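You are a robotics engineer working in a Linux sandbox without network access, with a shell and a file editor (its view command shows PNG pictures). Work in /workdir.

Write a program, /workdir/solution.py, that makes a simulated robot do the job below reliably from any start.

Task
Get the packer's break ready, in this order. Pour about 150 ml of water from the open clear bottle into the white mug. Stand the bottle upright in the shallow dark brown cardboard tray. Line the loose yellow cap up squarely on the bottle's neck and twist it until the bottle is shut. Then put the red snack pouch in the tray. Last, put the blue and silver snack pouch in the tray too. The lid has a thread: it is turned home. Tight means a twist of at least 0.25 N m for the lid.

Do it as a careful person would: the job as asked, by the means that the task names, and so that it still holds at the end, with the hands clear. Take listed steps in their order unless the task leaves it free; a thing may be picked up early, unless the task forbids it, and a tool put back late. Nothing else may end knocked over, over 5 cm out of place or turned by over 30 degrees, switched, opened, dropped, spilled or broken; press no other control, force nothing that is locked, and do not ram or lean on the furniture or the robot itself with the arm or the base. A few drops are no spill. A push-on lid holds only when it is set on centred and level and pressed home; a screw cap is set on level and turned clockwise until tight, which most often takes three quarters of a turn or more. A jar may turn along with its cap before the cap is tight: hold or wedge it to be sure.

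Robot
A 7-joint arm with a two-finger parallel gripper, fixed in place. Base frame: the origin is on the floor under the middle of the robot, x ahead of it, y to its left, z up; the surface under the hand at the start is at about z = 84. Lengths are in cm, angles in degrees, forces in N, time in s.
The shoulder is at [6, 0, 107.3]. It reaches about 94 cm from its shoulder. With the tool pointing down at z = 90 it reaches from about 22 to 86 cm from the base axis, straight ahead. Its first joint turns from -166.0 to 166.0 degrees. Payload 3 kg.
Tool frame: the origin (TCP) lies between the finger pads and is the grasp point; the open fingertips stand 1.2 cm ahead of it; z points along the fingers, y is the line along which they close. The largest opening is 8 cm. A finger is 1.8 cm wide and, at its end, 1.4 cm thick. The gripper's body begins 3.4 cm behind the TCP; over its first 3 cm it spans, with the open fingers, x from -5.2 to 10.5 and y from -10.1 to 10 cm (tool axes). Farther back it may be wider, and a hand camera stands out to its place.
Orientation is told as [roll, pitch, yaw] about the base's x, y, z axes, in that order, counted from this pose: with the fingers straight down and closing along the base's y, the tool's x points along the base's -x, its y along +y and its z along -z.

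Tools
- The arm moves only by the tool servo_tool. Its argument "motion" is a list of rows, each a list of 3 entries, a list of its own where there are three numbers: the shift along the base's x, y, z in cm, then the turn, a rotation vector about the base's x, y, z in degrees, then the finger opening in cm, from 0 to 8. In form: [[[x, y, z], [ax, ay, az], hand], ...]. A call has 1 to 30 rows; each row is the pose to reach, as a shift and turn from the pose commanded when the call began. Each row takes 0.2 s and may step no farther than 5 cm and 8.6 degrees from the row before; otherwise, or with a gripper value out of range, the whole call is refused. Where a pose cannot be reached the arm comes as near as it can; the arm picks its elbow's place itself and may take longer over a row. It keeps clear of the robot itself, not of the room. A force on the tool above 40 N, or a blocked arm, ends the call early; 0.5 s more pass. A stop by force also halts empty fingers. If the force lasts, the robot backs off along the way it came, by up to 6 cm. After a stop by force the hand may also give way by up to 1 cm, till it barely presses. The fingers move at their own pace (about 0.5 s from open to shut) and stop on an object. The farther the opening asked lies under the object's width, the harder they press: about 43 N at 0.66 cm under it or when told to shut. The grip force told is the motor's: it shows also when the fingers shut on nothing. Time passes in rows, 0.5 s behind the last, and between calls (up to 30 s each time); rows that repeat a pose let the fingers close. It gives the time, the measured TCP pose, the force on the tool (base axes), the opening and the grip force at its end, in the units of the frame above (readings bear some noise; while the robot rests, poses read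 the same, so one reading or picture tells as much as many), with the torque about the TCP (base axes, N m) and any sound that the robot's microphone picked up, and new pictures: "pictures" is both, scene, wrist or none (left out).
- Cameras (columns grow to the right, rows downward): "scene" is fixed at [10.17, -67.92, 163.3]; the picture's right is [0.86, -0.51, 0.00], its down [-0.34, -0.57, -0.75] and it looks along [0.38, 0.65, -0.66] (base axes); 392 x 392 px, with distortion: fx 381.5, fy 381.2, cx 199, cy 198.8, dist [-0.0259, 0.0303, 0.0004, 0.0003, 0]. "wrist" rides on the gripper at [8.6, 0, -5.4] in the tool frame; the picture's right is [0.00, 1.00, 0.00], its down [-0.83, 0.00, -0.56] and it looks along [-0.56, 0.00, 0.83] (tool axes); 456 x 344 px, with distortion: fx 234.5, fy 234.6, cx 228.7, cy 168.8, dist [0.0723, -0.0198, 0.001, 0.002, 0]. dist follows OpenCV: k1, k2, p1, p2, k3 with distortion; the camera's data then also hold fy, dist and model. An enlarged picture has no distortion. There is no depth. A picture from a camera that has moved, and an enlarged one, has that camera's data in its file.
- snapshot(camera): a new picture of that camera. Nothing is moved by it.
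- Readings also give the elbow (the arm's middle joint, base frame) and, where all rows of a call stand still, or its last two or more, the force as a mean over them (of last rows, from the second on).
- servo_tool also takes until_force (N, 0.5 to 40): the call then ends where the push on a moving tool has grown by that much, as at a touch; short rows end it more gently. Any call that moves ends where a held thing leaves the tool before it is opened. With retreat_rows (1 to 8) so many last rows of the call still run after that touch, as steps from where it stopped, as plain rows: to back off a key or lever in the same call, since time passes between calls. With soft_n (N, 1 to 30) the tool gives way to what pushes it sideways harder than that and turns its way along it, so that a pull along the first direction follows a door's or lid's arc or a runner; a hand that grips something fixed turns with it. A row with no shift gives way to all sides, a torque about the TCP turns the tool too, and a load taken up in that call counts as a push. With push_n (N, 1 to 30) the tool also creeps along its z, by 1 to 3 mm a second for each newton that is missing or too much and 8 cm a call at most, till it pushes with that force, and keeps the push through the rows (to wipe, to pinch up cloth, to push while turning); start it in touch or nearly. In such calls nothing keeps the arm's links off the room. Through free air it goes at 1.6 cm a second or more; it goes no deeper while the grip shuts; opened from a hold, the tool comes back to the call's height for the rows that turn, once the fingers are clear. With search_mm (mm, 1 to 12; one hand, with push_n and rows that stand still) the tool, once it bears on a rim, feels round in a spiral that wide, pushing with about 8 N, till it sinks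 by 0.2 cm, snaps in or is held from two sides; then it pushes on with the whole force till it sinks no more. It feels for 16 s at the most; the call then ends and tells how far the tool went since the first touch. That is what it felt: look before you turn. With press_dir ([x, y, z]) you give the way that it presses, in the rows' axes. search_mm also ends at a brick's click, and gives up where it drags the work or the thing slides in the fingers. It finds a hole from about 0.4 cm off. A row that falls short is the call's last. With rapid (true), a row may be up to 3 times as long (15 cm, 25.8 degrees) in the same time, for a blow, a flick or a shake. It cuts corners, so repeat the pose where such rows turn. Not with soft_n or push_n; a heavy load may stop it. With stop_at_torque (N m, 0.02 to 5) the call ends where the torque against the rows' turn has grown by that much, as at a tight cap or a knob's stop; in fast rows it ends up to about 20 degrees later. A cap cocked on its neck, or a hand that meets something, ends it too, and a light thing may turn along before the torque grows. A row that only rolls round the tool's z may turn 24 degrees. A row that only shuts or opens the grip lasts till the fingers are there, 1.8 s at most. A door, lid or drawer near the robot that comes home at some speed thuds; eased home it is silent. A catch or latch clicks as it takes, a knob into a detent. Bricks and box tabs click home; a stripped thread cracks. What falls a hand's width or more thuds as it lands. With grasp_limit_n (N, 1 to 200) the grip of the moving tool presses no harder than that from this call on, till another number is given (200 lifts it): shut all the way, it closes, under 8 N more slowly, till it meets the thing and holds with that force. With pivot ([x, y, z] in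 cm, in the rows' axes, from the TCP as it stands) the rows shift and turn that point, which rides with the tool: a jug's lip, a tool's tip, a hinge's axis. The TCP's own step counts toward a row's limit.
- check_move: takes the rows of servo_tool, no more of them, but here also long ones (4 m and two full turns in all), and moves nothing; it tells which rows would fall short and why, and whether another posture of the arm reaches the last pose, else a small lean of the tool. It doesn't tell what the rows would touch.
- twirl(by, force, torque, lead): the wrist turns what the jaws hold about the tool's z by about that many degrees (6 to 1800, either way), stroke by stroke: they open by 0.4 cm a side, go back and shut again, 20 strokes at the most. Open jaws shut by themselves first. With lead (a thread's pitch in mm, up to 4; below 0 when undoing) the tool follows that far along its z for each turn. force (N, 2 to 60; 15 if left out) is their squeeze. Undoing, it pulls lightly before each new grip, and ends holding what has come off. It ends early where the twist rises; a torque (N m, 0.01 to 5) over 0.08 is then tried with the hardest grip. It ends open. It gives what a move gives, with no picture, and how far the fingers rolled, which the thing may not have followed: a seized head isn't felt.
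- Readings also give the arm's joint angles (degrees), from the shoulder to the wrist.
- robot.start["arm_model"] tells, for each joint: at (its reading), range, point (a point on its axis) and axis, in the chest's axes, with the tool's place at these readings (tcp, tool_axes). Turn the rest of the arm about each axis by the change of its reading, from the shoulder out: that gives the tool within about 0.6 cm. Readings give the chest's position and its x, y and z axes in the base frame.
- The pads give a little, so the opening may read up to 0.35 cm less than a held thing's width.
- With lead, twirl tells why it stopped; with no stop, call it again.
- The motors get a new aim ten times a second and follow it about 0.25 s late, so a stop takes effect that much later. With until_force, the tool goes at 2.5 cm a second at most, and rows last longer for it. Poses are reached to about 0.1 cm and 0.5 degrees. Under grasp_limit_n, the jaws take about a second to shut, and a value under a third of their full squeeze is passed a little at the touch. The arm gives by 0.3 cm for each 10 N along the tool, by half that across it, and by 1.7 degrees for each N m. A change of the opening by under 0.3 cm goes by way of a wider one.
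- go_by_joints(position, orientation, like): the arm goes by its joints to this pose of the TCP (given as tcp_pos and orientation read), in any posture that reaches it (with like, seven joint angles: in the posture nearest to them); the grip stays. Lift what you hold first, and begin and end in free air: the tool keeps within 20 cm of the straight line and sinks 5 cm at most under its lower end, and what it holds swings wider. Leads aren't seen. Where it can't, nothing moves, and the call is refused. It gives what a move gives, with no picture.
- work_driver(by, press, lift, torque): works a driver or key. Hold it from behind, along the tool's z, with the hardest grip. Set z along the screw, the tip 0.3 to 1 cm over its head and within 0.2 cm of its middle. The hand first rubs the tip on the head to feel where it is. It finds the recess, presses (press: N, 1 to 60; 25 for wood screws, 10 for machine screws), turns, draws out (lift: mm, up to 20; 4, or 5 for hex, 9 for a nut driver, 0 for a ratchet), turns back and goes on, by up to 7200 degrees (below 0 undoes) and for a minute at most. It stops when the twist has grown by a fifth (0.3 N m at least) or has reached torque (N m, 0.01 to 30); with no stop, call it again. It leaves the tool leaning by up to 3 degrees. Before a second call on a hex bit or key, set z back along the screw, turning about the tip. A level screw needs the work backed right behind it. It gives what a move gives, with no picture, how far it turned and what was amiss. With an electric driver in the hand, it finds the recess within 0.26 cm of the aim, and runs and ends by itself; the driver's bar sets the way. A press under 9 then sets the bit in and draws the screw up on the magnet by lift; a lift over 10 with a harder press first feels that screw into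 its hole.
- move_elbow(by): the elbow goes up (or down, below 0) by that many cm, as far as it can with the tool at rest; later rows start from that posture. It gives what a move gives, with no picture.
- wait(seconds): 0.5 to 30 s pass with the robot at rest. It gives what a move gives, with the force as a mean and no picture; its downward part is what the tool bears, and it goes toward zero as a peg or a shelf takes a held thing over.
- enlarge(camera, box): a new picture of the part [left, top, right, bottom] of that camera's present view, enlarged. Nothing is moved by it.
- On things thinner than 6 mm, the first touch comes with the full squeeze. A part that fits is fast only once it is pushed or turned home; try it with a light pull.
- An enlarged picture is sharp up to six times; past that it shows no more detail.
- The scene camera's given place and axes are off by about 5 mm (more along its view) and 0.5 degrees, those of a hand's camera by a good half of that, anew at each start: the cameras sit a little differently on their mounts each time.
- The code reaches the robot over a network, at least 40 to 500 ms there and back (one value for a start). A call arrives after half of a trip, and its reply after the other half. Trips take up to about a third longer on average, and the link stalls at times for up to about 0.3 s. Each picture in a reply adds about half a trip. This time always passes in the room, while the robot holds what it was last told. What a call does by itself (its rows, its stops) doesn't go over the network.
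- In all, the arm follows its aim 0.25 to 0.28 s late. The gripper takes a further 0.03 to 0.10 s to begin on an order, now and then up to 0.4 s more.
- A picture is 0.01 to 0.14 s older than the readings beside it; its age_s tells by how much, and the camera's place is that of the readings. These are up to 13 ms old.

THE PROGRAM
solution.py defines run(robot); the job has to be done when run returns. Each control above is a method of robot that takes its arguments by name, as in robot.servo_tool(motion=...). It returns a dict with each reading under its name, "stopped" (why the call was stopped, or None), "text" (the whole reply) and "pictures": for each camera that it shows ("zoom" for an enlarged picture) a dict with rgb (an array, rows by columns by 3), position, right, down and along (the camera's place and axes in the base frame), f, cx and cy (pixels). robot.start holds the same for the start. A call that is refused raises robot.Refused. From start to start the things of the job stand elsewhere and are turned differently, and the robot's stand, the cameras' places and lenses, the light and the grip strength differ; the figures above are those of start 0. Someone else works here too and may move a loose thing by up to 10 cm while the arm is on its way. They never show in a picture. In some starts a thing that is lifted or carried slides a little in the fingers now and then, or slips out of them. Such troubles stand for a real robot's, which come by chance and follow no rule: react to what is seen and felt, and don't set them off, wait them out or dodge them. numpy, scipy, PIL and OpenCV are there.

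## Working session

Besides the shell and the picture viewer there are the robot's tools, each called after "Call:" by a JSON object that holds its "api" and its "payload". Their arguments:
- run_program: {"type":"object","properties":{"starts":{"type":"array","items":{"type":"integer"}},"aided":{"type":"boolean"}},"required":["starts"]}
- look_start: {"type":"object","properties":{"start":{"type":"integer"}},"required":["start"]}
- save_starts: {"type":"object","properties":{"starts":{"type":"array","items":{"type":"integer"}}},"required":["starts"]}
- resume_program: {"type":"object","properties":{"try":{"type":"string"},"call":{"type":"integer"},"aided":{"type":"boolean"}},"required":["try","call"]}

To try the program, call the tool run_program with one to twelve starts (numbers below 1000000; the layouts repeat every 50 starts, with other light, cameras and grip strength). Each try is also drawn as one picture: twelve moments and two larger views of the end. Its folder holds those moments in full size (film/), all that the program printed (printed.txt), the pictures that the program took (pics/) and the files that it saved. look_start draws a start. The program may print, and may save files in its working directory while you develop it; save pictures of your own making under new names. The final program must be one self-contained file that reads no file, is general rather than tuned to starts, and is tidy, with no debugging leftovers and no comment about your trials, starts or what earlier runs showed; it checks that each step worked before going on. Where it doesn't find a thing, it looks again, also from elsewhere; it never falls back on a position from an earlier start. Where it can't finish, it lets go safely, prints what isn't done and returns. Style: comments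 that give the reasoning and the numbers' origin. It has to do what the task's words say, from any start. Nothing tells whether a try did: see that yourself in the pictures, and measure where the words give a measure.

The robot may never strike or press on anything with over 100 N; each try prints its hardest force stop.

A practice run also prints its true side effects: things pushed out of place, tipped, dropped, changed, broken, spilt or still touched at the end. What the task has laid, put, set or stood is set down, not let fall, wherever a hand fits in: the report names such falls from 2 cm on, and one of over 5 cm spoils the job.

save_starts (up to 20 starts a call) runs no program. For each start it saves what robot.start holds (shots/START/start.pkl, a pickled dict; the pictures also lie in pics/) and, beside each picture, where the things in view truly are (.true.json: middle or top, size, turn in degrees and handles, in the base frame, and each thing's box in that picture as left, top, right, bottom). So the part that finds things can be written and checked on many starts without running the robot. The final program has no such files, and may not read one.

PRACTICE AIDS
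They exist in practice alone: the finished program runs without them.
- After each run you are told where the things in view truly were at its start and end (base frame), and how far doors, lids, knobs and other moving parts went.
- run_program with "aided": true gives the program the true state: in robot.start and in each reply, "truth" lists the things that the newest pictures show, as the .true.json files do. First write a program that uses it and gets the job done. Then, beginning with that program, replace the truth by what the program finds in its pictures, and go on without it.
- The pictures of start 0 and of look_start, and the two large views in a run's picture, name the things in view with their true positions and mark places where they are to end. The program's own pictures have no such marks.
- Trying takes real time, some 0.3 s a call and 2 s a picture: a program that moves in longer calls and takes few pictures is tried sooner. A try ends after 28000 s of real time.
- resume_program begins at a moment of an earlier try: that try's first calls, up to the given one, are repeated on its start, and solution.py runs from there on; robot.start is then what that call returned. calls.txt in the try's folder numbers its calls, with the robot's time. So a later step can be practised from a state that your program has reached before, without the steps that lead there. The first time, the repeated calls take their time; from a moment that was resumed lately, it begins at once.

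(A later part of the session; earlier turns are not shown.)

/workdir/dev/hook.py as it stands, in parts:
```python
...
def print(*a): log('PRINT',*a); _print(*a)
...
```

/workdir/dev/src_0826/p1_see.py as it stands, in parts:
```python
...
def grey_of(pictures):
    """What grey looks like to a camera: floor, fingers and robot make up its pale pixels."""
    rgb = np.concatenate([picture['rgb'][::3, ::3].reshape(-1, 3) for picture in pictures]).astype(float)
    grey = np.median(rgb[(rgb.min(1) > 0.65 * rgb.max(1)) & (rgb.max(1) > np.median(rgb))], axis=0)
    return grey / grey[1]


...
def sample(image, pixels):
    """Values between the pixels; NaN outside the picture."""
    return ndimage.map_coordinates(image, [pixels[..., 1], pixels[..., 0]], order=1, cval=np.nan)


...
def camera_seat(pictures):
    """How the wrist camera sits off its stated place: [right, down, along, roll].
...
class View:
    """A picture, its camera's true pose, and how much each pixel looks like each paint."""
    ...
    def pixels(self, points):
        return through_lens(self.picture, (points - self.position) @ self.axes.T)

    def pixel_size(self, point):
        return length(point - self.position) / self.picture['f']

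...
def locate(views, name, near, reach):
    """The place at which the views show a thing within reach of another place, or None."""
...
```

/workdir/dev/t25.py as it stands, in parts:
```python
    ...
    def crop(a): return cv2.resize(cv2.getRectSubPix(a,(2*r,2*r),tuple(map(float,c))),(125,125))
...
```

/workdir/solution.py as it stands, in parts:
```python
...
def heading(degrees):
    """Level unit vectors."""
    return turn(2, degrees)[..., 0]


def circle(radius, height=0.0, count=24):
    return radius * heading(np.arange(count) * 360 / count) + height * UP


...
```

View /workdir/dev/all48.png

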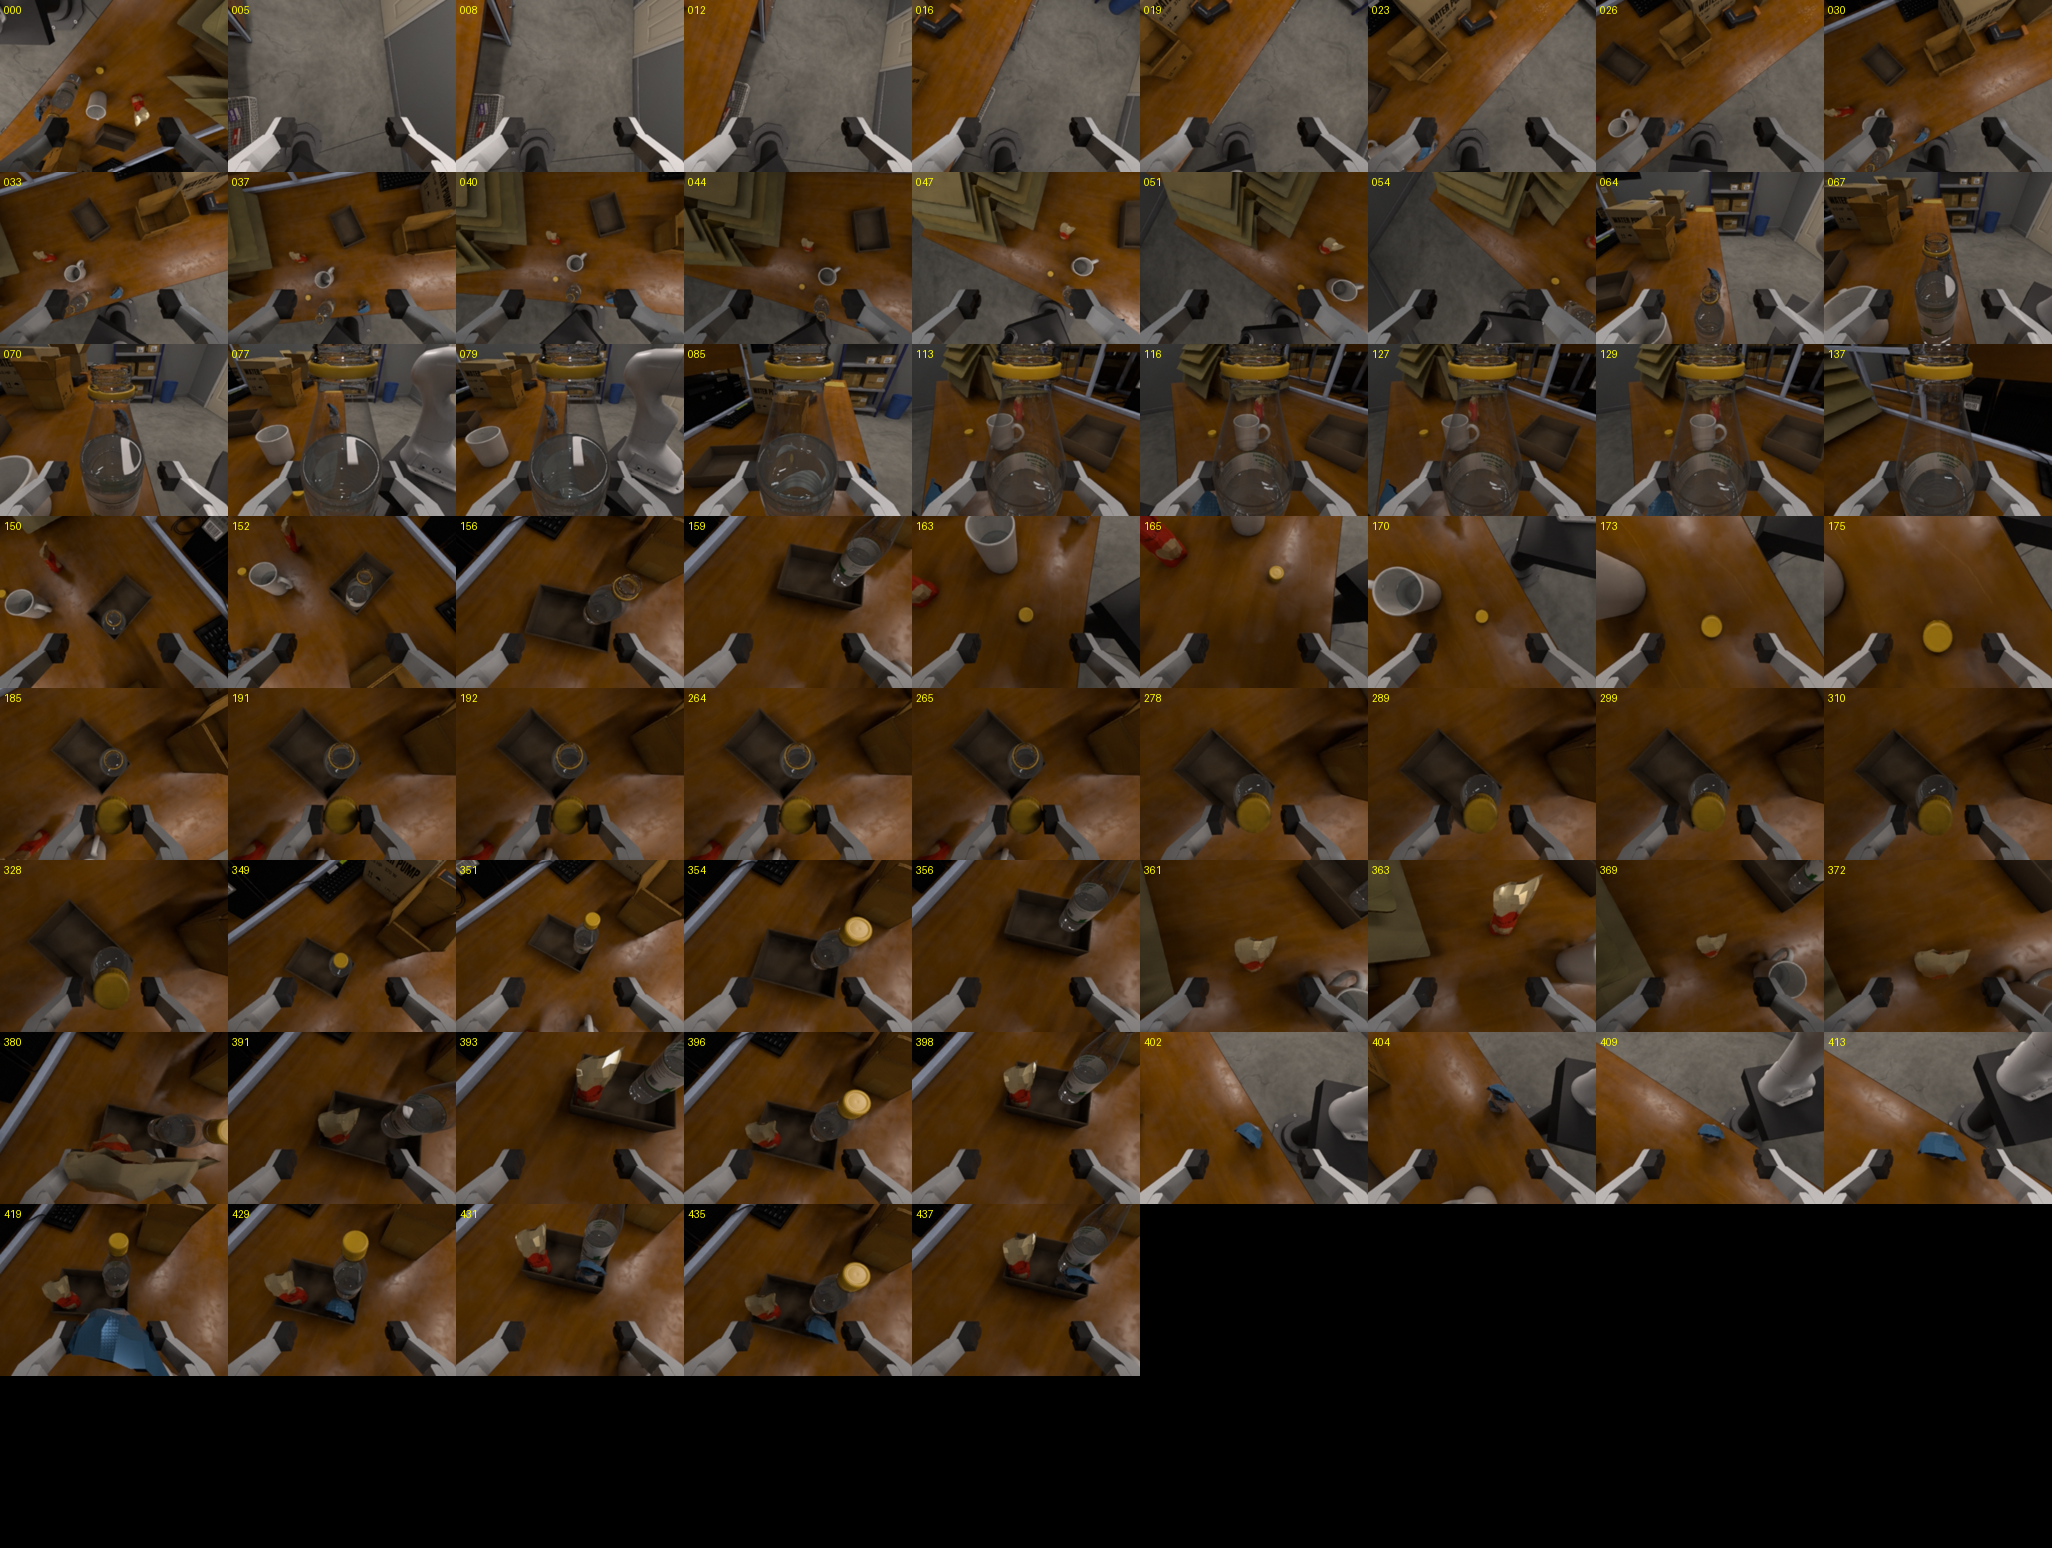

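```bash
cd /workdir; sed -n 300,330p src/p1_see.py; cat > dev/t_level.py <<'E'
import sys,glob,json; sys.path.insert(0,'/workdir')
import numpy as np, cv2
from PIL import Image, ImageDraw
import solution as S
def load(f):
    d=json.load(open(f.replace('.png','.json'))); d={k:(np.array(v) if isinstance(v,list) else v) for k,v in d.items()}
    d['rgb']=np.array(Image.open(f).convert('RGB')); d['n']=int(f.split('/')[-1][:3]); return d
run=sys.argv[1]; starts=sys.argv[2:]
W=Image.new('RGB',(5*400,400*((len(starts)+4)//5)))
for k,s in enumerate(starts):
    P=[load(f) for f in sorted(glob.glob(f'runs/{run}_start{s}/pics/*wrist.png'))]
    sv=P[1:16]; grey=S.grey_of(sv); seat=S.camera_seat(sv)
    V=[S.View(p,grey,seat) for p in P]
    for v in V[1:16]:
        pass
    r=S.locate(V[1:16],'mug',np.array([45,20,84.,0,0]),70)
    mug=r[0] if isinstance(r,tuple) else r
    best=None
    for v,p in zip(V,P):
        if p['n']<125: continue
        c=mug[:3]+[0,0,9.5]; px=v.pixels(c[None])[0]; d=v.position-c
        el=np.degrees(np.arctan2(d[2],np.hypot(*d[:2])))
        if 25<px[0]<431 and 20<px[1]<225 and el>48 and (c-v.position)@v.axes[2]>0:
            sc=np.linalg.norm(d)*(1+abs(el-55)/30)
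            if best is None or sc<best[0]: best=(sc,v,p,px,el)
    if best is None: print(s,'no view'); continue
    _,v,p,px,el=best
    # far inner wall profile
    d=mug[:2]-v.position[:2]; a0=np.degrees(np.arctan2(d[1],d[0]))
    hs=np.arange(2.5,8,0.05); g=p['rgb'].astype(float); g=np.log(g.mean(-1)+5)
    prof=[np.nanmean(S.sample(g,v.pixels(mug[:3]+3.45*S.heading(a0+np.linspace(-25,25,21))+h*S.UP))) for h in hs]
    gr=np.gradient(prof); m=(hs>3.3)&(hs<7); h=hs[m][np.argmax(gr[m])]
    print(s,'pic',p['n'],'elev %.0f'%el,'mug',mug[:2].round(1),'level %.2f'%h)
    R=int(6/ v.pixel_size(mug[:3]+[0,0,9.5])); z=200/R
    im=Image.fromarray(p['rgb']).crop((int(px[0])-R,int(px[1])-R,int(px[0])+R,int(px[1])+R)).resize((400,400),Image.BICUBIC)
    D=ImageDraw.Draw(im)
    for hh,rad,col in ((9.5,3.45,'red'),(9.5,3.9,'orange'),(h,3.45,'cyan')):
        for q in v.pixels(mug[:3]+S.circle(rad,hh,24)):
            x,y=(q+0.5-[int(px[0])-R,int(px[1])-R])*z; D.ellipse((x-1,y-1,x+1,y+1),fill=col)
    D.text((4,4),f'{s} level {h:.2f}',fill='yellow'); W.paste(im,((k%5)*400,(k//5)*400))
W.save('dev/levels.png')
E
python3 dev/t_level.py 044 40 41 42 43 44 45 46 47 48 49
```

```text
        shifts = step * np.arange(-2, 3)
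        turns = swing * np.arange(-2, 3) if has_yaw else [0]
    return place, score.max()


def locate(views, name, near, reach):
    """The place at which the views show a thing within reach of another place, or None."""
    looks, (lying, tips, belief) = LOOKS[name], FALLEN.get(name, (0, [], 0))
    floor = near[2] - lying * bool(near[4])
    stances = [*product(range(looks.yaws), [0]), *product(range(4), tips if floor < BENCH + 1 else [])]
    found, last_spot = [(0, None)], placed(looks.height * UP[None], near)[0, :2]
    for spot in [last_spot, *likely_spots(views, looks, np.array([*last_spot, floor]), reach, 3)]:
        nearest = sorted(views, key=lambda view: length(view.position[:2] - spot))[:5]
        for quarter, tip in stances:
            guess = place_at([*spot, floor + lying * bool(tip)], 90 * quarter, tip)
            guess[:2] -= looks.height * axes_of(guess)[:2, 2]
            place, score = fit(nearest, looks, guess)
            if tip and name in POUCH_SLICES and score > 0.8 * looks.enough:     # its print may pass for its top
                top = place + place_at(POUCH_SLICES[name][-1, 0] * axes_of(place)[:, 2] * [1, 1, 0], 180)
                place, score = max((place, score), fit(nearest, looks, top), key=itemgetter(1))
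            if score > looks.enough:
                found.append((score * (belief if tip else 1), place))
            if quarter == tip == 0 and score < looks.enough / 2:    # nothing like it is here
                break
    return max(found, key=itemgetter(0))[1]


def distance_between(name, one, other):
    """How far two places of a thing are apart. A tray's or pouch's ends count too, and are alike."""
    half_length = {'tray': TRAY_HALF[0], 'red': 1.5, 'blue': 1.5}.get(name, 0)
    return length(one[:3] - other[:3]) + half_length * abs(heading(one[3] - other[3])[1])
40 pic 339 elev 55 mug [53.9 33.1] level 4.60
41 pic 449 elev 56 mug [41.9 32.7] level 5.05
42 pic 363 elev 64 mug [35.6 27.8] level 4.90
43 no view
44 pic 288 elev 55 mug [ 42.7 -11.6] level 4.75
45 no view
46 pic 331 elev 49 mug [33.4 25.8] level 5.05
47 no view
48 pic 170 elev 56 mug [36.9 42.3] level 5.55
49 pic 268 elev 55 mug [50.7 -6.3] level 5.20
```

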